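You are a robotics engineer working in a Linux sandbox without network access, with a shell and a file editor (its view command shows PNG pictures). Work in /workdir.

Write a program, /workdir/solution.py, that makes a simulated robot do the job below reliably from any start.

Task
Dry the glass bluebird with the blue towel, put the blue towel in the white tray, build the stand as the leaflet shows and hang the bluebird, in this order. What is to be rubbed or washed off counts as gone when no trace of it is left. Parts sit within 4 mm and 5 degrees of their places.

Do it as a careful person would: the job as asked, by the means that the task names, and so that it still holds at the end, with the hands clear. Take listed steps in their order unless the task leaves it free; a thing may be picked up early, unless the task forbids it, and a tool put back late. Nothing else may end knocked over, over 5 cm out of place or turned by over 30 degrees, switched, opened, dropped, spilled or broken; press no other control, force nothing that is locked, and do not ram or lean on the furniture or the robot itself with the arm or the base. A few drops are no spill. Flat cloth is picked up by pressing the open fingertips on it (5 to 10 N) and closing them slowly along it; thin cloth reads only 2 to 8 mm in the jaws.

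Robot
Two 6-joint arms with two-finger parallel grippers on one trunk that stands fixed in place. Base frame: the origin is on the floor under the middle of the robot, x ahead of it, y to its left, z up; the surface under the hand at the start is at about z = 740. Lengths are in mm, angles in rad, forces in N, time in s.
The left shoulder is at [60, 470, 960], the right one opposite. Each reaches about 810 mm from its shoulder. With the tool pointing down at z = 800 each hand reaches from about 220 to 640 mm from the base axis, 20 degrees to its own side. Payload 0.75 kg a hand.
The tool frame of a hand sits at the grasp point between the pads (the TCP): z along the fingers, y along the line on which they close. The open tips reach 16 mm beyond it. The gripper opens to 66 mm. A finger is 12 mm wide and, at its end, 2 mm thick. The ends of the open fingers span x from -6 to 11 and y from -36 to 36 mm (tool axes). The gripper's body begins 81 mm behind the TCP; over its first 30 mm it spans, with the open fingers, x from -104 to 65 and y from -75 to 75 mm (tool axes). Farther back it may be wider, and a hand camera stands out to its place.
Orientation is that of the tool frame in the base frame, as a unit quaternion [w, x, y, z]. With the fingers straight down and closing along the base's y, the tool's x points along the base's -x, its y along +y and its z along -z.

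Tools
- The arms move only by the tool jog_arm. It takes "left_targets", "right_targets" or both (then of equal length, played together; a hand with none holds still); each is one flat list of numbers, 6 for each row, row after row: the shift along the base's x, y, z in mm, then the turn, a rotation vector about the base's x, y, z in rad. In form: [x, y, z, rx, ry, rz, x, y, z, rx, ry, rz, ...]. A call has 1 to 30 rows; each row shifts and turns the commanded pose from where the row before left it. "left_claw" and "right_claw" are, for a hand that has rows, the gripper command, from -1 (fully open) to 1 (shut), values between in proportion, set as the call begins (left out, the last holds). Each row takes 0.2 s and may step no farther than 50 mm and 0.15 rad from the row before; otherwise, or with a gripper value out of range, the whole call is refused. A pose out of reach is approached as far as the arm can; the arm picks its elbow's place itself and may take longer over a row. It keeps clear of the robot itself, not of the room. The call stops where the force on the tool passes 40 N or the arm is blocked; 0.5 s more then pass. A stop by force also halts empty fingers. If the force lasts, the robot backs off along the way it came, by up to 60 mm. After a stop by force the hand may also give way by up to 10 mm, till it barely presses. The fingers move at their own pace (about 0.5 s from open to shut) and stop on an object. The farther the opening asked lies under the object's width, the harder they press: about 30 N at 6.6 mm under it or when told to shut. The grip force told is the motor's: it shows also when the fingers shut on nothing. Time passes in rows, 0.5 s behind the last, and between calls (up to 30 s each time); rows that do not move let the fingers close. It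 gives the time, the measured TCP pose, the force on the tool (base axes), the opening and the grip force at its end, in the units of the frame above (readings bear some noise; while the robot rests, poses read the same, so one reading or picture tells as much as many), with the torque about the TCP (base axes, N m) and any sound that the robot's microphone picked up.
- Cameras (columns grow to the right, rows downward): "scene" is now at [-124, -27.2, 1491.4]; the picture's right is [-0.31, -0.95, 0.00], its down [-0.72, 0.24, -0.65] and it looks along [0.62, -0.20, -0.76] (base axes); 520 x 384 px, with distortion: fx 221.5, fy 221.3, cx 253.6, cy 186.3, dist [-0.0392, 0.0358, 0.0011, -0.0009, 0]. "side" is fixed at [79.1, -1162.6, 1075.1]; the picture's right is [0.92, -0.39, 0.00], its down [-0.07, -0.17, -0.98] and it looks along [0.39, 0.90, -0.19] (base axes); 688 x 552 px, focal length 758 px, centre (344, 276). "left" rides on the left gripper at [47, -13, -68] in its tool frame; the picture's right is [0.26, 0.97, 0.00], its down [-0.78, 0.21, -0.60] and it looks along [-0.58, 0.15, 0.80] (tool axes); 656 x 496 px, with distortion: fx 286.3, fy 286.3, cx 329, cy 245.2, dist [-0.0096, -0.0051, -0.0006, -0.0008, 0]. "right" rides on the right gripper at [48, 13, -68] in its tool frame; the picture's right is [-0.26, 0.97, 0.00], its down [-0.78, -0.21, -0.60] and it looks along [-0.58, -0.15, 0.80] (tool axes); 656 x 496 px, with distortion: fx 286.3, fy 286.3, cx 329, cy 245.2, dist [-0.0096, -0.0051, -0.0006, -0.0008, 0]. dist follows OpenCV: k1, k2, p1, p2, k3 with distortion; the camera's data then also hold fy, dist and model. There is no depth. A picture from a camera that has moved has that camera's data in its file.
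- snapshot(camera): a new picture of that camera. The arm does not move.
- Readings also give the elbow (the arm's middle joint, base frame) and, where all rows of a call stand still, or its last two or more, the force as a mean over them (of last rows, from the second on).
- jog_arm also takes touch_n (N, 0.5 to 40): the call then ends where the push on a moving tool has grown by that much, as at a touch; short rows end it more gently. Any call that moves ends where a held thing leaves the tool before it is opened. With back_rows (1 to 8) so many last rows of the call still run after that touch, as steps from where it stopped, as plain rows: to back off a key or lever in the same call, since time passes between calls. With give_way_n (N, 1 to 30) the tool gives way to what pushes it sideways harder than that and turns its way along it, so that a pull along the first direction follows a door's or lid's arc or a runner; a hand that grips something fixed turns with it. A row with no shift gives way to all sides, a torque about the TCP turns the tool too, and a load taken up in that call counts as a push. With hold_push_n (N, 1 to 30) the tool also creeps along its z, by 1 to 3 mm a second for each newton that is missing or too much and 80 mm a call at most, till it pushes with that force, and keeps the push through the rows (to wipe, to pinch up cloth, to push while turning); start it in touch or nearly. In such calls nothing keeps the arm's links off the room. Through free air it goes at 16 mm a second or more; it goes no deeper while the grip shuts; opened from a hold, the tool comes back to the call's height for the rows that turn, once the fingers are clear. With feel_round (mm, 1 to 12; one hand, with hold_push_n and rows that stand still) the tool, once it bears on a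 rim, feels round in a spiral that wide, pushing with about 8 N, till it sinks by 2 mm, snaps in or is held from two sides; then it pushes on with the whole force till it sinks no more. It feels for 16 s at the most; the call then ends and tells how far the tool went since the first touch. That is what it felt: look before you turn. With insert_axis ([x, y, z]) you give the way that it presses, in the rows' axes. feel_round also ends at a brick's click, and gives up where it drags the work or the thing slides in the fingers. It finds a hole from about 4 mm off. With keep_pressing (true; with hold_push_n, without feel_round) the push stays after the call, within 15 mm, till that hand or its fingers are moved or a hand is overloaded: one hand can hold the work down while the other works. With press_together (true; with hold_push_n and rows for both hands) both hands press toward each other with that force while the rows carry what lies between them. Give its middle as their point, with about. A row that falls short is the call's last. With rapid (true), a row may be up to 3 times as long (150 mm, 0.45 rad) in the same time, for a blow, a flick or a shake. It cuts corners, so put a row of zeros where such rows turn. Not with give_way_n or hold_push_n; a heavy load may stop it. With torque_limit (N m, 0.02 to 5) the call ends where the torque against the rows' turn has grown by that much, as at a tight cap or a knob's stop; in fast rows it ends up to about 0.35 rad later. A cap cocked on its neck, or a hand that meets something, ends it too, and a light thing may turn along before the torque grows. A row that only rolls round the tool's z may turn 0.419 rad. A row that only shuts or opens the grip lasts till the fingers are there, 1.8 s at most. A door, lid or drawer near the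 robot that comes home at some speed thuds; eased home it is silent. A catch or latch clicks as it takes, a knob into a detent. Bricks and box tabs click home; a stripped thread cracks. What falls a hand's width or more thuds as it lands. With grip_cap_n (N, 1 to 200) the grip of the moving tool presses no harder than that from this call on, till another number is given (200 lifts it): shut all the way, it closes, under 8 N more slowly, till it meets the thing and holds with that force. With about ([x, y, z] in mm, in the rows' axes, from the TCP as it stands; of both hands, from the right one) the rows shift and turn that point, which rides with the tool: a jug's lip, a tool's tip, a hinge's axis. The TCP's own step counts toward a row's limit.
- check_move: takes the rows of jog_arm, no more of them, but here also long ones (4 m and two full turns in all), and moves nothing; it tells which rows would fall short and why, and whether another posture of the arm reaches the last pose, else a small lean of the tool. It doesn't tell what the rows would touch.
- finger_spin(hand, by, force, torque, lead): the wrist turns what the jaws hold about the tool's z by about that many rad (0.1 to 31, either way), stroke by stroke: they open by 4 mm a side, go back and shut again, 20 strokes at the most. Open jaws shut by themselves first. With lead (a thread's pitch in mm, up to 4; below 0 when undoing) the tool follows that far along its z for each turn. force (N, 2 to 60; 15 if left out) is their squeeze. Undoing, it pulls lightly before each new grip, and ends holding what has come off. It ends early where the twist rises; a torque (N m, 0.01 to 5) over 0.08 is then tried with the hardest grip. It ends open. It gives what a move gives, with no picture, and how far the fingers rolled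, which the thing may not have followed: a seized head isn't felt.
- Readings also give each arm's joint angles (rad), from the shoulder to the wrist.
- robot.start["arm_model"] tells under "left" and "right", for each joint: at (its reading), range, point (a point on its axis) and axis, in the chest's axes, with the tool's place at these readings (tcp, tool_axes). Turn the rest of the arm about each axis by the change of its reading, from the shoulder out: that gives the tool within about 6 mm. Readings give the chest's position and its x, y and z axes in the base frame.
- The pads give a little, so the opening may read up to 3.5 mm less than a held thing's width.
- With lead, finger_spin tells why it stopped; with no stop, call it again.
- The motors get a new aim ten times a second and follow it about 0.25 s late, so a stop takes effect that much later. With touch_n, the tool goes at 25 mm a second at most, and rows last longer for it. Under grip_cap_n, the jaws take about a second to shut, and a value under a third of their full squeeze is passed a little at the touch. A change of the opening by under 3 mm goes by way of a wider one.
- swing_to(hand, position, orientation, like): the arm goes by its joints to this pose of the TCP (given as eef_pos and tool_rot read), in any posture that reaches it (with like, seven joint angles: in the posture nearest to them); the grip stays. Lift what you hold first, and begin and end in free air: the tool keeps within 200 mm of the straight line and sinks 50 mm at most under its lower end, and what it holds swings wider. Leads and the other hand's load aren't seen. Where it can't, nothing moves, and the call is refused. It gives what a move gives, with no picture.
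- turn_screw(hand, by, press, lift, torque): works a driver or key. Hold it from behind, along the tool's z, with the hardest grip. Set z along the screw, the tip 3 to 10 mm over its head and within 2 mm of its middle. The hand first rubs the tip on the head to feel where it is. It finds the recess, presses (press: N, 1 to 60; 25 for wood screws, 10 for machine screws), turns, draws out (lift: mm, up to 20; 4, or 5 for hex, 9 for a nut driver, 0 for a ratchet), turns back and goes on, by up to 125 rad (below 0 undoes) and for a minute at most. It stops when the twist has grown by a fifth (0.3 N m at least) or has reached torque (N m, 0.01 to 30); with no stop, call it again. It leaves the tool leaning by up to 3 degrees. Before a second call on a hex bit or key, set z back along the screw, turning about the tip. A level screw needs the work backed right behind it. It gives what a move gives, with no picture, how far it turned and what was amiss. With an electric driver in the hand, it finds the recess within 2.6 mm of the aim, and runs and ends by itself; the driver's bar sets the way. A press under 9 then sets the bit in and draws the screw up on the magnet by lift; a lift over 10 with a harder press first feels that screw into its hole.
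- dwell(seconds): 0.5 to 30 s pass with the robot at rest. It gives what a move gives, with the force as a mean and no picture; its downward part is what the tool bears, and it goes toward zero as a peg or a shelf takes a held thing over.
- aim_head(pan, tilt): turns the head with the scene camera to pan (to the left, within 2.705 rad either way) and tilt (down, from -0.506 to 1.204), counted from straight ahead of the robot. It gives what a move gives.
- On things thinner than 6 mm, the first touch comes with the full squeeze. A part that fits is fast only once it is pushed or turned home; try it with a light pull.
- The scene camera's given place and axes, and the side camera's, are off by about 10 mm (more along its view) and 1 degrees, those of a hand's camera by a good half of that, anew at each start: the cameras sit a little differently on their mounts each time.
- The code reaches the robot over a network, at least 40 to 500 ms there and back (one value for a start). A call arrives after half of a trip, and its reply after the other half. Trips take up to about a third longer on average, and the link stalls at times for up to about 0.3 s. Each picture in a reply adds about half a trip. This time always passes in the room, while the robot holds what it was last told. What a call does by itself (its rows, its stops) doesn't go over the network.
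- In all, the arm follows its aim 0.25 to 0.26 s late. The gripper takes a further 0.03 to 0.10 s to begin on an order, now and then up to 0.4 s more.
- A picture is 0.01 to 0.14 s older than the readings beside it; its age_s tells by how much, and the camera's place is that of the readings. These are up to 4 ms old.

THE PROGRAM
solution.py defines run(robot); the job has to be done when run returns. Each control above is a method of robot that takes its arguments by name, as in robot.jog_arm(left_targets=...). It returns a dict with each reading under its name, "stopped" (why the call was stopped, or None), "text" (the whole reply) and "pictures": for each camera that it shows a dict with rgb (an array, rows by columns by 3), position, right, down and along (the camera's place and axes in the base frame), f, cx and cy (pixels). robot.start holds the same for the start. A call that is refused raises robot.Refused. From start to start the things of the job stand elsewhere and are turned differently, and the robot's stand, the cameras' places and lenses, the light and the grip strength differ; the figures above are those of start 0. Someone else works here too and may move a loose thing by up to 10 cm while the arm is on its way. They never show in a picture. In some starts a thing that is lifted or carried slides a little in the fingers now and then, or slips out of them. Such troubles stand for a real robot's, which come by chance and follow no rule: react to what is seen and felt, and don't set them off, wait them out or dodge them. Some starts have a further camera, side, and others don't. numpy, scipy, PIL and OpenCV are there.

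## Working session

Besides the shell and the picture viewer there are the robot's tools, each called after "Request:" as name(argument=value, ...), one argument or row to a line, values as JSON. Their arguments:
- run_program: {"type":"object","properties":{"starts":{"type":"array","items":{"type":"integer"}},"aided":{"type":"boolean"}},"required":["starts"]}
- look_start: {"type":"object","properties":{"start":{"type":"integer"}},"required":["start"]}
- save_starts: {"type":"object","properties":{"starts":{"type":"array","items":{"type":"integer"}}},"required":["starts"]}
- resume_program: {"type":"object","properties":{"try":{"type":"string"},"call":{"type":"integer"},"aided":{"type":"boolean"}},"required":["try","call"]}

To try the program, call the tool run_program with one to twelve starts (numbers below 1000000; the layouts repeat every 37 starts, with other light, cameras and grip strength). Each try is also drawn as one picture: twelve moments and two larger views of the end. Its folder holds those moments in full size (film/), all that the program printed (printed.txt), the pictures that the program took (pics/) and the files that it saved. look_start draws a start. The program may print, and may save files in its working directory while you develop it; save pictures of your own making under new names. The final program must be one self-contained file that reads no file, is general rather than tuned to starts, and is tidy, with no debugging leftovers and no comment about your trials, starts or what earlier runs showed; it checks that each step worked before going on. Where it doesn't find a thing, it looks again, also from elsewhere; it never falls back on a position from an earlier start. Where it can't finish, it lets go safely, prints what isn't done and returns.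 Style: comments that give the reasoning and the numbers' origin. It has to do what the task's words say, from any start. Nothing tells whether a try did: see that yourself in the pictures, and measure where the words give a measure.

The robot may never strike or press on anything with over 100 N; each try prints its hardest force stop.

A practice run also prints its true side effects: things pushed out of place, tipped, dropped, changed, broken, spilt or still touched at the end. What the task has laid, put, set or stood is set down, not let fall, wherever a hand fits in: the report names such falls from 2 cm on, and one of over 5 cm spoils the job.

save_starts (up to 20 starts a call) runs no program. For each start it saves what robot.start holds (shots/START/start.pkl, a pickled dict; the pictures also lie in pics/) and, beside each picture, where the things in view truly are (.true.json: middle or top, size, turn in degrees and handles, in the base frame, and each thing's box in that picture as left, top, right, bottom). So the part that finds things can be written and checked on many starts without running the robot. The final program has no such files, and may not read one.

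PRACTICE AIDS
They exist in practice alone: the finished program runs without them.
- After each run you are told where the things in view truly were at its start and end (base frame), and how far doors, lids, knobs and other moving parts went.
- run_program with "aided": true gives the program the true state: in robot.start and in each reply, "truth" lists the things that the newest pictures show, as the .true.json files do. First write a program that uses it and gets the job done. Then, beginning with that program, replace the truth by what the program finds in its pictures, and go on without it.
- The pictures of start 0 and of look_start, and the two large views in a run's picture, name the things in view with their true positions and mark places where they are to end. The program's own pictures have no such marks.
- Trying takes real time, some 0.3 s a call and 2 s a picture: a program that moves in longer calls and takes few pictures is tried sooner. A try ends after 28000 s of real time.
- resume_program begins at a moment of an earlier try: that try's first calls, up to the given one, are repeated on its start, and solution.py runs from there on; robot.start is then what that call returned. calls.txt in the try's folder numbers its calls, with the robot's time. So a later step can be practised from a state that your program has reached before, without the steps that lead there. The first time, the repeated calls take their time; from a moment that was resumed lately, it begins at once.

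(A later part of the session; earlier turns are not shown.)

```bash
cd /workdir && cat src/f_arm.py
```

```text
# ----------------------------------------------------------------------------------------------
# The arms. All poses given to an Arm are true ones; it turns them into commands.
# ----------------------------------------------------------------------------------------------
# A joint stays put until its command leads by the edge of a friction band: LAG_WIDTH to either
# side of a middle that gravity shifts by LAG_SAG for each 300 mm of the joint's lever. Both were
# measured in slow steps to and fro; they differ by a third from one start to another.
LAG_WIDTH = vec(0.002, 0.011, 0.006, 0.002, 0.003, 0.002)
LAG_SAG = vec(0, 0.011, 0.005, 0.012, 0.004, 0)
LAG_LOCAL = vec(0.0015, 0.004, 0.003, 0.003, 0.003, 0.002)      # what that leaves open at one posture
SEEN_STEP = vec(0.0011, 0.0011, 0.0013, 0.003, 0.002, 0.004)    # a smaller change is lost in the encoders' steps


def arm_jacobian(side, q):
    T = forward(side, q + 1e-4 * np.vstack([np.zeros(6), np.eye(6)]))[0]
    return np.c_[T[1:, :3, 3] - T[0, :3, 3], turn_of(T[1:, :3, :3] @ T[0, :3, :3].T)].T / 1e-4


class Lag:
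    """A Kalman filter on how far the commands lead the joints. Its state: the error of the tracked
    command (the robot never tells it), then for each joint the sag, the width and both edges' rest."""

    def __init__(self, side):
        self.side = side
        self.x = np.r_[np.zeros(6), LAG_SAG, LAG_WIDTH, np.zeros(12)]
        self.P = np.diag(np.r_[np.zeros(6), 0.3 * LAG_SAG, 0.3 * LAG_WIDTH, LAG_LOCAL, LAG_LOCAL] ** 2)

    def lose_command(self):
        self.P[:6], self.P[:, :6] = 0, 0
        self.P[:6, :6] = np.diag(loose(6.0, 0.012) ** 2)

    def rows(self, q, push):
        J = arm_jacobian(self.side, q)
        frame = np.eye(6)
        frame[3:, 3:] = forward(self.side, q)[0][:3, :3]
        return np.hstack([-np.linalg.solve(J, frame)] + [np.diag(d) for d in (J[2] / 300, push, (1 + push) / 2, (1 - push) / 2)])

    def lead(self, q, push):
        return self.rows(q, push) @ self.x

    def learn(self, q, push, lead, which, way):
        """Takes in the leads of the joints that slid; returns the tracked command's correction."""
        keep = np.exp(-0.02 - way / 0.4)
        self.x[18:] *= keep
        self.P[18:] *= keep
        self.P[:, 18:] *= keep
        self.P[18:, 18:] += np.diag(np.tile(LAG_LOCAL, 2) ** 2) * (1 - keep ** 2)
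        H = self.rows(q, push)[which]
        noise = (0.5 * SEEN_STEP + min(way, 0.3) * 0.008)[which]        # a fast joint coasts into its band
        gain = self.P @ H.T @ np.linalg.inv(H @ self.P @ H.T + np.diag(noise ** 2))
        self.x += gain @ np.clip(lead[which] - H @ self.x, -0.04, 0.04)
        self.P -= gain @ H @ self.P
        error, self.x[:6] = self.x[:6].copy(), 0
        return error


class Arm:
    def __init__(self, rig, side):
        self.rig, self.side, self.belief = rig, side, rig.belief
        self.held, self.least_gap, self.grey = None, 0.0, None
        self.way_on, self.way_back = [], []         # tool poses that it is about to pass, and that lead out of touch
        self.lens = View(rig.last["pictures"][side])
        self.told_mount = inv(self.reading()) @ self.lens.told
        self.lag = Lag(side)
        self.belief.put(side, ARM_ERROR, ARM_SPREAD)
        self.belief.put(side + " slack", np.zeros(6), SLACK_SPREAD)
        self.belief.put(side + " camera", self.told_mount, MOUNT_SPREAD, side)
        self.belief.move_arm(side, inverse(side, self.reading()))
        self.guess_command()

    def guess_command(self):
        q, self.push = self.belief.joints[self.side], np.zeros(6)
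        self.command = forward(self.side, q + self.lag.lead(q, self.push))[0]
        self.lag.lose_command()

    def value(self, name):
        return self.rig.last[self.side + "_" + name]

    def reading(self):
        w, x, y, z = self.value("tool_rot")
        return pose(self.value("eef_pos"), Rotation.from_quat([x, y, z, w]).as_matrix())

    @property
    def tool(self):
        return self.belief[self.side]

    @property
    def opening(self):
        return max(float(self.value("finger_gap")), 0.0)

    def read_joints(self, T):
        """The joint readings at which the tool truly stands at T (any array of poses)."""
        want = inverse(self.side, T)
        q = want - self.belief.value[self.side][:6]
        for _ in range(3):
            q = q + np.nan_to_num(want - inverse(self.side, self.belief.tool_at(self.side, q)))
        return q

    @property
    def other(self):
        return self.rig.right if self.side == "left" else self.rig.left

    @property
    def posture(self):
        return inverse(self.side, self.tool)

    def balls(self, q, opening=None, load=True):
        T, elbow, wrist = forward(self.side, q)
        own = [finger_balls(self.opening if opening is None else opening), palm_balls(self.side)]
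        if load and self.held:
            own.append(moved_balls(self.belief.value[self.held], kind_of(self.held).balls))
        return np.concatenate([moved_balls(T, np.vstack(own)), link_balls(self.side, elbow, wrist)], -2)

    def room(self, q, ignore=(), opening=None, load=True):
        """The least gap to anything, the other arm included, for any array of true postures."""
        mine = self.balls(np.nan_to_num(q), opening, load)
        least = clearance(mine, self.rig.obstacles(ignore))
        if "other arm" not in ignore:
            theirs = self.other.balls(inverse(self.other.side, np.array([self.other.tool, *self.other.way_on]))).reshape(-1, 4)
            theirs = theirs[np.isfinite(theirs).all(1)]
            flat_ = mine.reshape(-1, 4)
            square = (flat_[:, :3] ** 2).sum(1)[:, None] + (theirs[:, :3] ** 2).sum(1) - 2 * flat_[:, :3] @ theirs[:, :3].T
            gaps = (np.sqrt(np.maximum(square, 0)) - theirs[:, 3]).min(1) - flat_[:, 3]
            least = np.minimum(least, gaps.reshape(mine.shape[:-1]).min(-1) - 8)
        return least

    def strain(self, T, opening, ignore=(), slack=0.0):
        """A cost for each of an array of tool poses: it grows toward the joints' limits and toward
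        things near the fingers or the arm, and is infinite where the empty hand cannot be."""
        q = inverse(self.side, T)
        bend, palm = joint_room(q) + 0.02 * slack, palm_balls(self.side)
        cost, ok = np.full(bend.shape, np.inf), bend > 0.03
        ok &= (T[..., 2, :3] @ palm[:, :3].T + T[..., 2, 3:] - palm[:, 3]).min(-1) > TABLE
        if ok.any():
            _, first, again = np.unique(np.round(q[ok], 4), axis=0, return_index=True, return_inverse=True)
            balls, n = self.balls(q[ok][first], opening, load=False), 2 * len(FINGER_BALLS)
            boxes = self.rig.obstacles(ignore)
            fingers, rest = (clearance(part, boxes)[again.ravel()] + slack for part in (balls[:, :n], balls[:, n:]))
            cost[ok] = np.where((fingers > 0) & (rest > 3), 0.25 / (bend[ok] + 0.1) + 1 / (np.abs(fingers) + 0.7) + 8 / (np.abs(rest) + 3), np.inf)
        return cost

    def worst_strain(self, stages, opening, ignore=(), slack=0.0):
        """The largest strain over several such arrays."""
        cost = self.strain(stages[0], opening, ignore, slack)
        for T in stages[1:]:
            ok = np.isfinite(cost)
            cost[ok] = np.maximum(cost[ok], self.strain(T[ok], opening, ignore, slack))
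        return cost

    def send(self, commands, **options):
        """Plays commanded poses. It is a trouble if the arm is stopped or loses what it holds."""
        for k in range(0, len(commands), 30):
            rows, before = [], self.reading()
            for T in commands[k:k + 30]:
                rows += [float(x) for x in gap_between(self.command, T)]
                self.command = T
            try:
                reply = self.rig.call("jog_arm", **{self.side + "_targets": rows}, **options)
                stopped = reply["stopped"] or ("out of reach" if "out of reach" in reply["text"] else None)
            except self.rig.robot.Refused as refusal:
                stopped = str(refusal)
            if "hold_push_n" in options:        # the push stays, so the command has crept on with the tool
                self.command = shifted(self.command, self.reading()[:3, 3] - before[:3, 3])
                self.lag.lose_command()
            elif stopped:
                self.guess_command()
            self.rig.check_grips()
            if stopped and "feel_round" not in options:
                raise Trouble("the %s arm was stopped: %s" % (self.side, stopped))

    def follow(self, poses):
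        """Moves through true poses, one to a row. Each joint's command leads by what friction will
        hold back, and a first row takes that up where a joint turns round."""
        before = self.belief.joints[self.side]
        q = np.vstack([before, self.read_joints(np.array(poses))])
        if not np.isfinite(q).all():
            raise Trouble("a pose is out of the %s arm's reach" % self.side)
        commands, anchor, moved = [], before.copy(), np.zeros(6)
        for k in range(1, len(q)):
            ahead = q[min(k + 1, len(q) - 1)] - anchor
            moves = np.abs(ahead) > SEEN_STEP
            push = np.where(moves, np.sign(ahead), self.push if k > 1 else 0)
            anchor = np.where(moves, q[k], anchor)
            if k == 1 and np.any(push * (push - self.push)):
                commands.append(q[0] + self.lag.lead(q[0], push))
            moved = np.where(push == self.push, moved, 0) + q[k] - q[k - 1]
            self.push = push
            commands.append(q[k] + self.lag.lead(q[k], push))
        commands += commands[-1:]
        rows, last = [], self.command
        for T in forward(self.side, np.array(commands))[0]:
            d = gap_between(last, T)
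            n = int(max(norm(d[:3]) / 49, norm(d[3:]) / 0.148)) + 1
            rows += [nudged(last, d * (k + 1) / n) for k in range(n)]
            last = T
        self.send(rows)
        if not self.rig.touching:
            now = self.belief.joints[self.side]
            short = (q[-1] - now) * self.push
            told = (moved * self.push - short > 0.5 * SEEN_STEP) | (short > SEEN_STEP)
            error = self.lag.learn(now, self.push, commands[-1] - now, told & (self.push != 0), norm(q[-1] - before))
            self.command = pose(self.command[:3, 3] + error[:3], self.command[:3, :3] @ turn(error[3:]))

    def line(self, *poses, speed=40.0):
        """In straight lines through the poses, at about that many mm a second."""
        rows = []
        for start, end in zip((self.tool, *poses), poses):
            d = gap_between(start, end)
            n = int(max(norm(d[:3]), 150 * norm(d[3:])) / (0.2 * speed)) + 1
            rows += [nudged(start, d * (k + 1) / n) for k in range(n)]
        self.follow(rows)

    def miss(self, T, point=(0, 0, 0)):
        """How far a point of the tool frame is from where it would be at T."""
        return norm(at(self.tool, point) - at(T, point))

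    def settle(self, T, tolerance=0.8, point=(0, 0, 0)):
        for _ in range(3):
            self.line(T, speed=25)
            if self.miss(T, point) < tolerance:
                break

    def travel(self, T, margin=20.0, speed=180.0):
        """To T through free air; tells whether there was a way."""
        start, goal = self.posture, inverse(self.side, T)
        if joint_room(goal) < -0.05:
            return False
        ends = np.array([start, goal])
        tight, places = self.room(ends) - 1.5, forward(self.side, ends)[0][:, :3, 3]
        if tight[1] < -1.5:
            return False

        def free(q):        # the margin may be less near an end that has less room itself
            far = np.linalg.norm(forward(self.side, q)[0][:, None, :3, 3] - places, axis=-1)
            return self.room(q) > np.minimum(margin, (tight + 0.15 * far).min(1))

        path = find_path(start, goal, free, self.rig.rng)
        if path is None:
            return False
        dense = forward(self.side, np.vstack([np.linspace(a, b, int(norm(b - a) / 0.01) + 2)[1:] for a, b in zip(path, path[1:])]))[0]
        steps = np.maximum(np.linalg.norm(np.diff(dense[:, :3, 3], axis=0), axis=1),
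                           300 * np.linalg.norm(np.diff(dense[:, :3, :3], axis=0), axis=(1, 2)) / np.sqrt(2))
        way = np.r_[0, np.cumsum(steps)]
        n = int(way[-1] / (0.2 * speed)) + 3
        share = np.arange(1, n + 1) / n
        share -= np.sin(2 * np.pi * share) / (2 * np.pi) * min(1.0, 3.0 / n + 0.15)    # ease in and out
        self.way_back = []
        self.follow(dense[np.minimum(np.searchsorted(way, share * way[-1] - 1e-6), len(dense) - 1)])
        return True

    def jaws(self, opening, **options):
        self.send([self.command], **{self.side + "_claw": float(np.clip(1 - opening / 33.0, -1, 1))}, **options)

    def look(self):
        view = View(self.rig.robot.snapshot(camera=self.side)["pictures"][self.side])
        self.belief.move_arm(self.side, inverse(self.side, view.told @ inv(self.told_mount)))
        view.name, view.camera = self.side + " camera", self.belief[self.side + " camera"]
        view.hidden = finger_mask(view, self.belief.value[view.name], self.opening)
        view.arms = self.other.balls(self.other.posture, load=False)
        if self.grey is None:       # the first look is at the table, and the exposure never changes
            self.grey = view.table_colour()
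        view.balance(self.grey)
        return view
```

```bash
cd /workdir && cat src/h_hands.py
```

```text
# ----------------------------------------------------------------------------------------------
# Picking up, setting down and lining up
# ----------------------------------------------------------------------------------------------
BACK = pose((0, 0, -35))        # from a grasp to where the hand begins its straight way in
RISE = 45.0                     # lifts an upright clear of its 32 mm deep hole
RELAY = 4.0                     # the cost of setting a thing down to take it anew
PINCH = 12.0                    # from the towel's grasp to 8 mm under it: the arm gives about 1 mm for each newton


class Goals:
    """Poses that a thing may be brought to, each with a cost; it comes from lead away."""

    def __init__(self, poses, costs=0.0, lead=RISE * EZ):
        self.poses, self.costs, self.lead = np.array(poses), np.zeros(len(poses)) + costs, lead


class Hands(Rig):
    def __init__(self, robot):
        super().__init__(robot)
        self.taken_from = {}

    def go(self, arm, T, margin=18.0, speed=180.0):
        """Travels to T; the other arm makes room if it must."""
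        q = inverse(arm.side, T)
        if arm.room(q) < min(30, arm.room(q, ("other arm",)) - 1):
            self.park(arm.other)
        if not arm.travel(T, margin, speed):
            self.park(arm.other)
            if not any(arm.travel(T, less, speed) for less in (margin, margin / 2)):
                raise Trouble("no free way for the %s arm" % arm.side)

    def strains(self, arm, name, places, grasps, slack=0.0, lead=RISE * EZ):
        """For each of the thing's places and each grasp, the strain there, backed off and lead away."""
        T = np.asarray(places)[:, None] @ grasps
        return arm.worst_strain([T, T @ BACK, shifted(T, lead)], kind_of(name).grasps.opening, (name,), slack)

    def pick_costs(self, arm, name):
        """For each hold the least cost of taking the thing where it is, and the grasp that has it."""
        kind, place = kind_of(name), self.belief[name]
        grasps, cost = kind.grasps, kind.grasps.costs.copy()
        T, starts = place @ grasps.poses, place @ shifted(grasps.poses, BACK[2, 3] * grasps.ways)
        for opening in np.unique(grasps.openings):
            k = grasps.openings == opening
            cost[k] += arm.worst_strain([T[k], starts[k], shifted(T[k], RISE * EZ)], opening, (name,))
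        k = np.isfinite(cost) & (grasps.slants > 0)
        if k.any():         # the thing must not swing into another as it is squared up
            before, after = moved_balls(place, kind.balls), moved_balls(T[k] @ inv(grasps.holds[grasps.hold[k]]), kind.balls)
            boxes = self.obstacles((name, "table"))
            gaps = np.minimum(clearance(after, boxes), clearance((before + after) / 2, boxes))
            cost[k] += np.where(gaps > min(8, clearance(before, boxes) - 1), 0, np.inf)
        cost = cost.reshape(len(grasps.holds), -1)
        return cost.min(1), cost.argmin(1) + cost.shape[1] * np.arange(len(cost))

    def put_costs(self, arm, name, goals, which):
        """For each hold in which, the least cost of bringing the thing to a goal."""
        holds = kind_of(name).grasps.holds
        cost = np.full(len(holds), np.inf)
        if which.any() and len(goals.poses):
            cost[which] = (self.strains(arm, name, goals.poses, holds[which], 0.0, goals.lead) + goals.costs[:, None]).min(0)
        return cost

    def choose(self, name, goals, picks):
        """The cost, arm and grasp that best suit both the thing's present place and a goal."""
        options = []
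        for arm, (cost, grasp) in picks.items():
            cost = cost + self.put_costs(arm, name, goals, np.isfinite(cost))
            options.append((cost.min(), arm, grasp[cost.argmin()]))
        return min(options, key=lambda option: option[0])

    def holder_of(self, name):
        return next((arm for arm in self.arms if arm.held == name), None)

    def free_places(self, name):
        """Places to lay the thing down, and the cost of each. Half of them are chosen to suit the way
        it is held, or can be taken. The draw is fixed, so that a planned place comes up again."""
        kind, n, rng, holder = kind_of(name), 6000, np.random.default_rng(0), self.holder_of(name)
        home, soft = self.taken_from[name] if holder else self.belief[name], name == "towel"
        near = np.linspace(0, 1, n)[:, None] ** 1.5 * rng.normal(size=(n, 3)) * (200, 200, 1 if soft else 6)
        places = pose(np.c_[home[:2, 3] + near[:, :2], np.full(n, TABLE)], about(2, yaw_of(home) + near[:, 2])) @ kind.rests[rng.integers(len(kind.rests), size=n)]
        corners, luck = at(places, kind.corners)[..., :2], 12 * rng.random(n)
        gaps = np.full(n, -np.inf)
        inside = np.all((corners > self.low - 5) & (corners < np.minimum(self.high + 5, (680, 1e4))), (1, 2))
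        if inside.any():
            gaps[inside] = clearance(moved_balls(places[inside], kind.balls), self.obstacles((name, "table")))
        order = np.argsort(luck - np.minimum(gaps, 30))[:1000]
        order, suits = order[gaps[order] > (-6 if soft else 8)], []
        for arm in [holder] if holder else self.arms:
            if holder:
                holds = inv(self.belief.value[name])[None]
            else:
                cost = self.pick_costs(arm, name)[0]
                holds = kind.grasps.holds[np.argsort(cost)[:min(10, np.isfinite(cost).sum())]]
            suits.append(np.isfinite(self.strains(arm, name, places[order], holds, 1.5 if holder else 0.0)).any(1))
        half = {"towel": 30, "hook": 350}.get(name, 100)      # the hook has many ways to lie
        order = np.union1d(order[:half], order[np.any(suits, 0)][:half])
        return places[order], RELAY + 8 / (gaps[order] + 10)

    def relay(self, name, costs):
        """costs(arm, holds wanted) is what each hold costs at one end of the thing's way. Returns
        the free places with their costs from that end, and the holds' costs with up to two of these
        places in between."""
        grasps, (places, fees) = kind_of(name).grasps, self.free_places(name)
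        steps = {arm: self.strains(arm, name, places, grasps.holds) for arm in self.arms}
        costs = {arm: costs(arm, np.isfinite(steps[arm]).any(0)) for arm in self.arms}
        for _ in range(2):
            value = fees + np.min([(steps[arm] + costs[arm]).min(1) for arm in self.arms], 0)
            costs = {arm: np.minimum(costs[arm], grasps.hold_costs + (steps[arm] + value[:, None]).min(0, initial=np.inf)) for arm in self.arms}
        return Goals(places[np.isfinite(value)], value[np.isfinite(value)]), costs

    def stations(self, name, goals):
        """Free places, each with the cost of going on from there to the goals."""
        return self.relay(name, lambda arm, wanted: kind_of(name).grasps.hold_costs + self.put_costs(arm, name, goals, wanted))[0]

    def best_goal(self, arm, goals):
        """The goal that suits the way the thing is really held, or None."""
        cost = self.strains(arm, arm.held, goals.poses.reshape(-1, 4, 4), inv(self.belief.value[arm.held])[None], 1.5, goals.lead)[:, 0] + goals.costs
        return goals.poses[cost.argmin()] if np.isfinite(cost).any() else None

    def free_hands(self, keep=None):
        for arm in self.arms:
            if arm.held and arm.held != keep:
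                self.put_by(arm, Goals([self.taken_from[arm.held]]))

    def fetch(self, name, goals):
        """Gets the thing into a hand so that it can go to one of the goals, if need be by laying it
        down on the way. Returns the arm and that goal."""
        self.free_hands(name)
        for _ in range(8):
            arm = self.holder_of(name)
            if arm:
                goal = self.best_goal(arm, goals)
                if goal is not None:
                    return arm, goal
                self.put_by(arm, goals)
            self.locate(name)
            picks = {arm: self.pick_costs(arm, name) for arm in self.arms}
            best = self.choose(name, goals, picks)
            if best[0] > 2 * RELAY:
                best = min(best, self.choose(name, self.stations(name, goals), picks), key=lambda option: option[0])
            if not np.isfinite(best[0]):
                break
            self.take(best[1], name, best[2])
        raise Trouble("no hand can get a fitting hold of the %s" % name)

    def take(self, arm, name, k):
        """Takes the thing with its grasp k, and lifts it unless it is the base."""
        belief, grasps, planned = self.belief, kind_of(name).grasps, self.belief[name]
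        G, hold, width = grasps.poses[k], grasps.holds[grasps.hold[k]], grasps.widths[grasps.hold[k]]
        self.taken_from[name] = planned
        if name == "towel":
            return self.pinch(arm, G)
        arm.jaws(grasps.openings[k])
        self.go(arm, planned @ shifted(G, BACK[2, 3] * grasps.ways[k]))
        arm.way_back = [arm.tool]
        for back in (14, 0):
            if not self.spot([arm.look()], name):
                raise Trouble("the %s is not where it was" % name)
            change = gap_between(planned @ G, belief[name] @ G)
            if norm(change[:3]) > 15 or norm(change[3:]) > 0.25:
                raise Trouble("the %s has been moved" % name)
            arm.line(belief[name] @ shifted(G, -back * grasps.ways[k]), speed=30)
        fit = self.edge_fit([arm.look()], name)
        if not self.trusted(fit) and fit.count > 30 and fit.share < 0.3:
            raise Trouble("the %s has shifted under the fingers" % name)
        if arm.miss(belief[name] @ G) > 0.8:
            arm.settle(belief[name] @ G)
        off = gap_between(np.eye(4), inv(arm.tool) @ belief[name] @ G) * (1, 0, 1, 0, 1, 0)     # the pads square it up
        self.touching = True
        if grasps.slants[k]:        # under so low a cap the jaws close slowly, and the thing swings round gently
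            arm.jaws(0, grip_cap_n=6)
        arm.jaws(0, grip_cap_n=200)
        if not -4.0 < arm.opening - width < 3.0 + 15 * grasps.slants[k]:
            raise Trouble("the jaws read %.1f mm on the %s" % (arm.opening, name))
        held, askew = nudged(np.eye(4), off) @ inv(hold), 0.012 + 0.5 * grasps.slants[k]
        belief.put(name, held, spread_about(vec(1.5, 0.2, 1.5, 0, 0.04, 0) + askew * vec(8, 0, 8, 1, 0.3, 1), held[:3, 3]), arm.side)
        arm.held, arm.least_gap = name, max(width - 8, 1.0)
        if name != "base":
            self.lift(arm, RISE)
            self.check_hold(arm)

    def lift(self, arm, height):
        arm.way_back = [shifted(arm.tool, height * EZ)]
        arm.line(shifted(arm.tool, 10 * EZ), speed=20)
        arm.line(*arm.way_back)
        self.touching = False

    def pinch(self, arm, G):
        """The open fingertips press on the cloth and close along it in steps."""
        belief = self.belief
        arm.jaws(66)
        self.go(arm, shifted(belief["towel"] @ G, 60 * EZ))
        sights, points = self.sights([arm.look()], "towel"), at(belief["towel"], np.vstack([ring(6 * EZ, r, 16) for r in (25, 50)]))
        blue, seen = sights[0].read(points, sights[0].view.colours["blue"])
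        if np.sum(seen & (blue < 0.2)) > 0.3 * seen.sum():
            raise Trouble("the towel is not where it was")
        arm.way_back, self.touching = [arm.tool], True
        arm.line(shifted(belief["towel"] @ G, -PINCH * EZ))
        for opening in (50, 35, 20, 8, 0):
            arm.jaws(opening)
        if arm.opening < 0.8:
            raise Trouble("the fingers shut on no cloth")
        belief.put("towel", inv(G), loose(5, 0.1), arm.side)
        arm.held, arm.least_gap = "towel", 0.6
        self.lift(arm, 70)

    def check_hold(self, arm):
        """Sees anew how the thing sits between the pads, for it may have slid or turned there."""
        name, belief, view, best = arm.held, self.belief, arm.look(), None
        before, held = belief.state(), belief.value[name]
        near, far = (spread_about(vec(slide, 0.1, slide, 0.005, swing, 0.005), held[:3, 3]) for slide, swing in ((2.5, 0.04), (9, 0.15)))
        rolled = [(held @ KINDS["bar"].twins[1], far, 8, 0.05)] if name == "bar" else []
        for T, spread, tries, handicap in [(held, near, 3, 0.0), (held, far, 16, 0.12), *rolled]:
            belief.restore(before)
            belief.value[name] = T
            belief.loosen(name, spread)
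            fit = self.edge_fit([view], name, tries)
            merit = fit.score - handicap * fit.count        # the likelier guess wins a near tie
            if best is None or (merit > best[0] and fit.share > 0.55):
                best = merit, fit, belief.state()
        belief.restore(best[2])
        return self.trusted(best[1], 0.45)

    def tool_for(self, arm, place):
        """The tool pose that puts the held thing at place."""
        return place @ inv(self.belief.value[arm.held])

    def let_go(self, arm, T, spread, parent=None):
        """Opens the jaws and backs off; the thing is then taken to be at T in the parent's frame."""
        name, arm.held = arm.held, None
        self.belief.put(name, T, spread, parent)
        arm.way_back = [shifted(arm.tool, 60 * EZ) if name == "towel" else arm.tool @ BACK]
        arm.jaws(min(arm.opening + kind_of(name).grasps.play - 2, 66))
        arm.line(*arm.way_back)
        self.touching, arm.way_on = False, []

    def set_down(self, arm, place):
        name = arm.held
        self.go(arm, self.tool_for(arm, shifted(place, (70 if name == "towel" else RISE) * EZ)), 35 if name == "towel" else 18)
        if name != "towel":
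            self.check_hold(arm)
        arm.way_back = [arm.tool]
        arm.line(self.tool_for(arm, shifted(place, 5 * EZ)))
        self.touching = True
        arm.line(self.tool_for(arm, shifted(place, -1.5 * EZ)), speed=15)
        self.let_go(arm, place, loose(3, 0.12) if name == "hook" else lying(4, 0.08))
        self.note(name)

    def put_by(self, arm, goals):
        """Lays the held thing on the table, where it can best be taken on to the goals."""
        place = self.best_goal(arm, self.stations(arm.held, goals))
        if place is None:
            place = self.best_goal(arm, Goals(*self.free_places(arm.held)))
        if place is None:
            raise Trouble("there is no free place for the %s" % arm.held)
        self.set_down(arm, place)

    def watch(self, watcher, name, point, target, distance):
        """Takes the watcher to where it learns most about how a point of one thing lies to the target."""
        known = np.linalg.inv(self.belief.between(name, point, target) + 0.01 * np.eye(3))

        def worth(lines):       # from 17 to 45 degrees up: flatter hides the holes, steeper the part's end
            e, blur = unit(lines), 0.1 + 0.0012 * np.linalg.norm(lines, axis=1)
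            left = np.linalg.inv(known + (np.eye(3) - e[:, :, None] * e[:, None, :]) / blur[:, None, None] ** 2)
            slope = np.maximum(0.3 - e[:, 2], e[:, 2] - 0.7).clip(0)
            return -0.8 * np.log(left[:, 0, 0] + left[:, 1, 1] + 0.3 * left[:, 2, 2]) - 8 * slope

        spots = at(self.belief[name], point) + np.vstack([np.zeros(3), 18 * np.eye(3), -18 * np.eye(3)])
        return self.view(watcher, spots, distance, worth, (target, name))

    def recover(self):
        """Takes the hands out of touch the way they came."""
        for arm in self.arms:
            way, arm.way_back, arm.way_on = arm.way_back, [], []
            try:
                if arm.held == "base":
                    self.let_go(arm, flat(*self.belief["base"][:2, 3], yaw_of(self.belief["base"])), lying(8, 0.12))
                elif way:
                    if not arm.held and arm.value("grasp_force") > 3:
                        arm.jaws(min(arm.opening + 14, 66))
                    arm.line(*way, speed=30)
                    self.touching = False
                    arm.settle(way[-1], 3.0)
            except Trouble as trouble:
                print("Backing off:", trouble)
        self.touching = False
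```

```bash
cd /workdir && cat src/g_rig.py
```

```text
# ----------------------------------------------------------------------------------------------
# The robot as a whole: what stands in its way, and looking
# ----------------------------------------------------------------------------------------------
HOME = {"left": pose((300, 400, 1050), tool_axes(0, 0)), "right": pose((300, -560, 1050), tool_axes(0, 0))}
ROOM = {"table": Box((150, -1500, 600), (1200, 900, TABLE)), "platform": Box((-400, -700, 600), (185, 700, 835))}
# Until the table has been surveyed, anything as tall as an upright may stand on it, and a leaflet at its back.
UNSEEN = {"unseen": Box((200, -1500, 600), (1200, 900, TABLE + 215)), "unseen back": Box((590, -1500, 600), (1200, 900, TABLE + 275))}
# Overlapping patches that cover each arm's part of the table, from the middle outward.
ZONES = {"right": [(530, -20), (460, -250), (640, -330), (520, -470)], "left": [(530, 0), (440, 190), (640, 20)]}
# What a thing may lie on or against; these must not mask it in a search.
PARTNERS = {"bird": ("block",), "holder": RODS, "upright": ("holder", "bar"), "bar": ("hook",), "hook": ("bar", "holder"),
            "towel": ("base", "bird", "block", "bar", "holder", "hook")}


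def patch(centre, half_x, half_y):
    return grid((-half_x, 0, half_x), (-half_y, 0, half_y), 0) + centre


def fresh_lines(views, centre, novelty=1.0, rise=1.0, front=np.zeros(3)):
    """Rates lines of sight: they should have that rise (1: from straight above), go toward front
    and differ from those of the views."""
    used = [unit(view.camera[:3, 3] - centre) for view in views]

    def worth(lines):
        apart = np.min([np.linalg.norm(unit(lines) - u, axis=1) for u in used] + [np.full(len(lines), 0.7)], 0)
        return novelty * apart - (2 if rise == 1 else 4) * np.abs(unit(lines)[:, 2] - rise) + 3 * unit(lines) @ front
    return worth


class Rig:
    def __init__(self, robot):
        self.robot, self.last = robot, robot.start
        self.rng, self.belief, self.touching = np.random.default_rng(1), Belief(), False
        self.room, self.lost, self.kept = dict(ROOM), set(), 0
        self.low, self.high = np.full(2, 1e4), np.full(2, -1e4)     # the bounds of the job's things and the bare table beside them
        self.arms = self.left, self.right = Arm(self, "left"), Arm(self, "right")

    def call(self, name, **arguments):
        self.last = getattr(self.robot, name)(**arguments)
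        for arm in self.arms:
            q = inverse(arm.side, arm.reading())
            if np.isfinite(q).all():
                self.belief.move_arm(arm.side, q)
        return self.last

    def lose(self, name):
        """The thing is not where it was. Its old place only tells where to begin to look."""
        if self.belief.parent[name]:
            self.belief.attach(name, None)
        self.lost.add(name)

    def check_grips(self):
        for arm in self.arms:
            if arm.held and arm.opening < arm.least_gap:
                name, arm.held = arm.held, None
                self.lose(name)
                raise Trouble("the %s slipped out of the %s hand" % (name, arm.side))

    def things(self):
        return [name for name in self.belief.value if name.split()[-1] in KINDS and kind_of(name).solids and name not in self.lost]

    def obstacles(self, ignore=()):
        boxes = [box for name, box in self.room.items() if name not in ignore]
        if "unseen" not in self.room:       # other people's things lie to the right of the job's, and a leaflet stands behind them
            boxes += [Box((150, -1500, 600), (1200, self.low[1] - 25, TABLE + 22)), Box((590, -1500, 600), (1200, self.low[1] - 110, TABLE + 275))]
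        for name in self.things():
            if name not in ignore and name not in (self.left.held, self.right.held):
                boxes += [box.moved(self.belief[name]) for box in kind_of(name).solids]
        return boxes

    @contextlib.contextmanager
    def reserving(self, placed):
        """Counts things as if they stood at these places too; placed holds (name, pose)."""
        before = self.room
        self.room = {**before, **{(len(before), k, j): box.moved(T) for k, (name, T) in enumerate(placed) for j, box in enumerate(kind_of(name).solids)}}
        try:
            yield
        finally:
            self.room = before

    @contextlib.contextmanager
    def without(self, *names):
        """Counts things as if they had been taken away."""
        before, self.lost = self.lost, self.lost | set(names)
        try:
            yield
        finally:
            self.lost = before

    def park(self, arm):
        if arm.miss(HOME[arm.side]) > 30 and not any(arm.travel(HOME[arm.side], margin) for margin in (25, 12, 5)):
            raise Trouble("the %s arm has no free way back" % arm.side)

    def viewpoints(self, arm, points, distance, worth, through, margin):
        """Tool poses, best first, from which the hand's camera has the points in free sight, from
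        not much farther than distance. worth rates the lines from the points to the camera;
        through names the things that the points belong to."""
        n, mount, lens = 6000, self.belief.value[arm.side + " camera"], arm.lens
        lens.hidden = finger_mask(lens, mount, arm.opening)
        # Draw the tool's axes about the outward direction, and the spot in the picture.
        out = points.mean(0) - SHOULDER[arm.side]
        R = tool_axes(np.arctan2(out[1], out[0]) + self.rng.normal(size=n) * 0.9, self.rng.uniform(-0.3, 1.9, n), self.rng.uniform(-2.9, 2.9, n))
        spot = self.rng.uniform((-0.55, -0.6, 1), (0.55, 0.4, 1), (n, 3))
        far = distance * np.exp(self.rng.uniform(0, 0.8, n))
        sight = (R @ (unit(spot) @ mount[:3, :3].T)[..., None])[..., 0] * far[:, None]
        T = pose(points.mean(0) - sight - R @ mount[:3, 3], R)
        q = inverse(arm.side, T)
        keep = (joint_room(q) > 0.06) & (sight[:, 2] < 0.25 * far)
        T, q, sight, far = T[keep], q[keep], sight[keep], far[keep]
        cameras = T @ mount
        eyes = cameras[:, None, :3, 3]
        pixels = lens.pixel((points - eyes) @ cameras[:, :3, :3], np.eye(4))
        seen = np.all([lens.sees(pixels + d) for d in ((25, 0), (-25, 0), (0, 25), (0, -25))], 0)
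        seen &= ~balls_block(arm.other.balls(arm.other.posture, load=False), points, eyes)
        for name in set(self.things()) - set(through):
            for box in kind_of(name).solids:
                seen &= box.moved(self.belief[name]).entry(points, eyes - points) > 1
        score = 4 * seen.mean(1) - np.log(far / distance) - 0.12 * np.linalg.norm(q - arm.posture, axis=1) + worth(-sight)
        best = [k for k in np.argsort(-score)[:600] if seen[k].any()]
        for k in range(0, len(best), 50):
            yield from T[best[k:k + 50]][arm.room(q[best[k:k + 50]]) > margin]

    def view(self, arm, points, distance, worth, through, margin=22.0):
        for T in itertools.islice(self.viewpoints(arm, points, distance, worth, through, margin), 0, 60, 12):
            if arm.travel(T, margin):
                return arm.look()
        return None

    def keep(self, view):
        """Gives a view its own camera pose in the belief, so that it serves after the arm has moved
        on. The last ten are kept."""
        name, self.kept = "view %d" % (self.kept % 10), self.kept + 1
        self.belief.put(name, np.eye(4), np.zeros(6), view.name)
        self.belief.attach(name, None)
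        view.name, view.number = name, self.kept
        return view

    def overview(self, points, distance, earlier=(), novelty=1.0, rise=1.0, front=np.zeros(3)):
        """A kept view of the points by the nearer free arm, in a list that is empty if there is none."""
        centre = points.mean(0)
        for arm in sorted((a for a in self.arms if not a.held), key=lambda a: norm(centre + 200 * front - SHOULDER[a.side])):
            if not arm.other.held and norm(arm.other.tool[:2, 3] - centre[:2]) < 380:
                self.park(arm.other)
            arm.jaws(66)
            view = self.view(arm, points, distance, fresh_lines(earlier, centre, novelty, rise, front), set(self.things()) - {"leaflet"}, 25)
            if view is not None:
                return [self.keep(view)]
        return []

    def edge_fit(self, views, name, tries=2, found=None):
        return self.belief.fit(views, [name], [other for other in self.things() if other != name], tries, self.rng, found)

    def trusted(self, fit, share=0.5):
        """Corrects the belief by a fit if enough of the edges were where they should be."""
        good = bool(fit.count >= 12 and fit.share > share and fit.surprise < 40)
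        if good:
            self.belief.accept(fit)
        return good

    def match(self, view, name, tries=2):
        return self.trusted(self.edge_fit([view], name, tries))

    def sights(self, views, name):
        masks = set(self.things()) - {name, *PARTNERS.get(name.split()[-1], ())}
        for view in views:
            view.camera = self.belief[view.name]
        return [Sight(view, [box.moved(self.belief[other]) for other in masks for box in kind_of(other).covers]) for view in views]

    def note(self, name):
        self.lost.discard(name)
        if name != "leaflet":
            corners = at(self.belief[name], kind_of(name).corners)[:, :2]
            self.low, self.high = np.minimum(self.low, corners.min(0)), np.maximum(self.high, corners.max(0))

    def adopt(self, views, name, poses, spread, share):
        """Starts the thing anew at whichever of the poses its edges bear out best, if any."""
        before, best = self.belief.state(), None
        for T in poses:
            self.belief.put(name, T, spread)
            fit = self.edge_fit(views, name, 4, T)
            if best is None or fit.score > best[0].score:
                best = fit, self.belief.state()
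        self.belief.restore(best[1])
        if not self.trusted(best[0], share):
            self.belief.restore(before)
            return False
        self.note(name)
        return True

    def spot(self, views, name):
        """Finds a thing in the views, also where someone has moved it; tells whether it did."""
        known, kind = name in self.things(), kind_of(name)
        stay = self.edge_fit(views, name, 4) if known else None
        if name == "hook" or (known and self.belief.parent[name]):      # a search in one view cannot tell their poses
            return known and self.trusted(stay, 0.55)
        sights, looks = self.sights(views, name), LOOKS[name.split()[-1]]
        found, value = search(sights, looks, kind.rests, self.rng)
        if value > 0.72 and not (known and likeness(sights, looks, self.belief[name][None])[0] > value - 0.06):
            share = max(0.6, stay.share + 0.1 if known else 0)
            if known and self.trusted(self.edge_fit(views, name, 2, found), share):       # it was the arm that was off
                return True
            if self.adopt(views, name, [found @ twin for twin in kind.twins], lying(40, 0.2), share):
                return True
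        if name == "bar" and known:     # it may have rolled over, which only its holes tell
            rolled = self.belief[name] @ kind.twins[1]
            if stay.share < 0.85 and self.adopt(views, name, [rolled], lying(10, 0.1), max(0.6, stay.share + 0.1)):
                return True
        return known and self.trusted(stay, 0.55)

    def spot_towel(self, views):
        found = find_towel(self.sights(views, "towel"))
        if found is None:
            return False
        self.belief.put("towel", shifted(found, (self.support(found[:3, 3], "towel") - TABLE) * EZ), lying(5, 0.1))
        self.note("towel")
        return True

    def support(self, point, name):
        """The height of what the open fingertips would meet about that point."""
        above = ring(point, 30, 8) * (1, 1, 0) + (TABLE + 70) * EZ
        return TABLE + 70 - min(box.entry(above, 0 * above - EZ).min() for box in self.obstacles((name, *RODS)))

    def spot_hook(self, views):
        """Brass lumps in the views are looked at from near by, till one proves to be the hook."""
        sights, tried = self.sights(views, "hook"), [np.zeros(3)]
        for _ in range(3):
            cube, value = find_cube(sights, self.rng, lambda p: on_table(p) & (np.linalg.norm(p[..., None, :] - tried, axis=-1).min(-1) > 40))
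            if value < 0.6:
                break
            tried.append(cube)
            close = []
            for distance in (150, 120, 120):
                close += self.overview(patch(cube, 25, 25), distance, close, 3.0)
                near = self.sights(close, "hook")
                better, value = find_cube(near, self.rng, lambda p: np.linalg.norm(p - tried[-1], axis=-1) < 45)
                if value < 0.6:
                    break
                cube = better
                if len(close) > 1:
                    T, misfit = find_hook(near, cube, self.rng)
                    if misfit < 2.2 and self.adopt(close, "hook", [T], loose(10, 0.15), 0.62):
                        return True
        return False

    def find(self, views, name):
        if name == "towel":
            return self.spot_towel(views)
        return self.spot(views, name) or (name == "hook" and self.spot_hook(views))

    def match_all(self, view, name):
        """Matches what the thing stands on or hangs from, from the bottom up, then the thing itself."""
        parent = self.belief.parent[name]
        if parent in KINDS:
            self.match_all(view, parent)
        return self.match(view, name)

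    def seated(self, name):
        """Whether a thing that sits in another is seen there, in up to three views from the side."""
        points, views = at(self.belief[name], kind_of(name).corners[::3]), []
        for _ in range(3):
            views += self.overview(points, 200, views, 2.0, 0.35, self.belief[name][:3, 2] * (name == "bird"))
            if views and self.match_all(views[-1], name):
                return True
        self.lose(name)
        return False

    def locate(self, name):
        """Looks for a thing at its last place, then in a seat that it may have dropped into, then
        about that place, then all over the table."""
        places = [(patch(vec(x, y, TABLE), 130, 180), 380) for zones in ZONES.values() for x, y in zones]
        if name in self.belief.value:
            last = self.belief[name]
            if self.belief.parent[name] and self.seated(name):
                return
            for T, spread, parent in (seats[name] for seats in (STORED, SEATS) if name in seats and name in self.lost):
                if norm(at(self.belief[parent], T[:3, 3]) - last[:3, 3]) < 70:
                    self.belief.put(name, T, spread, parent)
                    self.lost.discard(name)
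                    if self.seated(name):
                        return
            corners = at(last, kind_of(name).corners)
            centre, half = corners.mean(0), np.ptp(corners, axis=0) / 2
            below = vec(*centre[:2], TABLE)
            places.sort(key=lambda place: norm(place[0].mean(0) - below))
            places = [(patch(below, 150, 150), 330)] * 2 + places
            if name not in self.lost:
                places.insert(0, (patch(centre, half[0] + 10, half[1] + 10), 110 + 0.9 * norm(half)))
        views = []
        for k, (points, distance) in enumerate(places):
            views += self.overview(points, distance, views[-2:])
            views = [view for view in views[-4:] if view.number > self.kept - 10]
            if views and self.find(views, name):
                return
            if k and name in self.things():
                self.lose(name)
        raise Trouble("the %s was not found" % name)

    def calibrate(self, arm):
        """The fingers in their own camera's picture tell where that camera really sits."""
        names, before, good = ["%s finger%+d" % (arm.side, s) for s in (-1, 1)], self.belief.state(), True
        for opening in (45, 66):
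            arm.jaws(opening)
            view = arm.look()
            view.hidden[:] = False
            for s, name in zip((-1, 1), names):
                self.belief.put(name, pose((0, s * arm.opening / 2, 0)), loose(0.05, 0.0005), arm.side)
            good = good and self.trusted(self.belief.fit([view], names, (), 16, self.rng), 0.75)
        if not good:        # a dark background hides the dark fingers; a later view will serve
            self.belief.restore(before)
        return good

    def survey(self):
        """Both hands look over the table from above. The base is easy to tell in a single view, so
        it calibrates the arms; the other things are then sought in all the views together."""
        self.room.update(UNSEEN)
        belief, calibrated, views = self.belief, set(), []
        wanted = ("base", "leaflet", "holder", "bird", "tray", "bar", "towel")
        for _ in range(3):
            earlier, views = views, []
            for arm in (self.left, self.right):
                self.park(arm.other)
                for x, y in ZONES[arm.side]:
                    points = patch(vec(x, y, TABLE), 130, 180)
                    view = self.view(arm, points, 380, fresh_lines(earlier + views, points.mean(0)), wanted, 25)
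                    if view is not None:
                        if arm not in calibrated and self.calibrate(arm):
                            calibrated.add(arm)
                            view = arm.look()
                        self.spot([view], "base")
                        views.append(self.keep(view))
            for name in wanted:
                if name not in belief.value and self.find(views, name):
                    if name == "bird":
                        belief.put("block", flat(*belief[name][:2, 3], yaw_of(belief[name])), lying(2, 0.02))
                    for rod in RODS if name == "holder" else ():
                        belief.put(rod, *STORED[rod])
            if len(calibrated) == 2 and all(name in belief.value for name in wanted):
                break
        else:
            raise Trouble("not found: " + (", ".join(name for name in wanted if name not in belief.value) or "the fingers in their cameras"))
        self.room = dict(ROOM)
        edge = bare_up_to(self.sights(views, "table"), self.low[0], self.low[1] - 25)
        if not self.spot_hook(views):
            self.locate("hook")
        self.low[1] = min(self.low[1], edge + 45)
```

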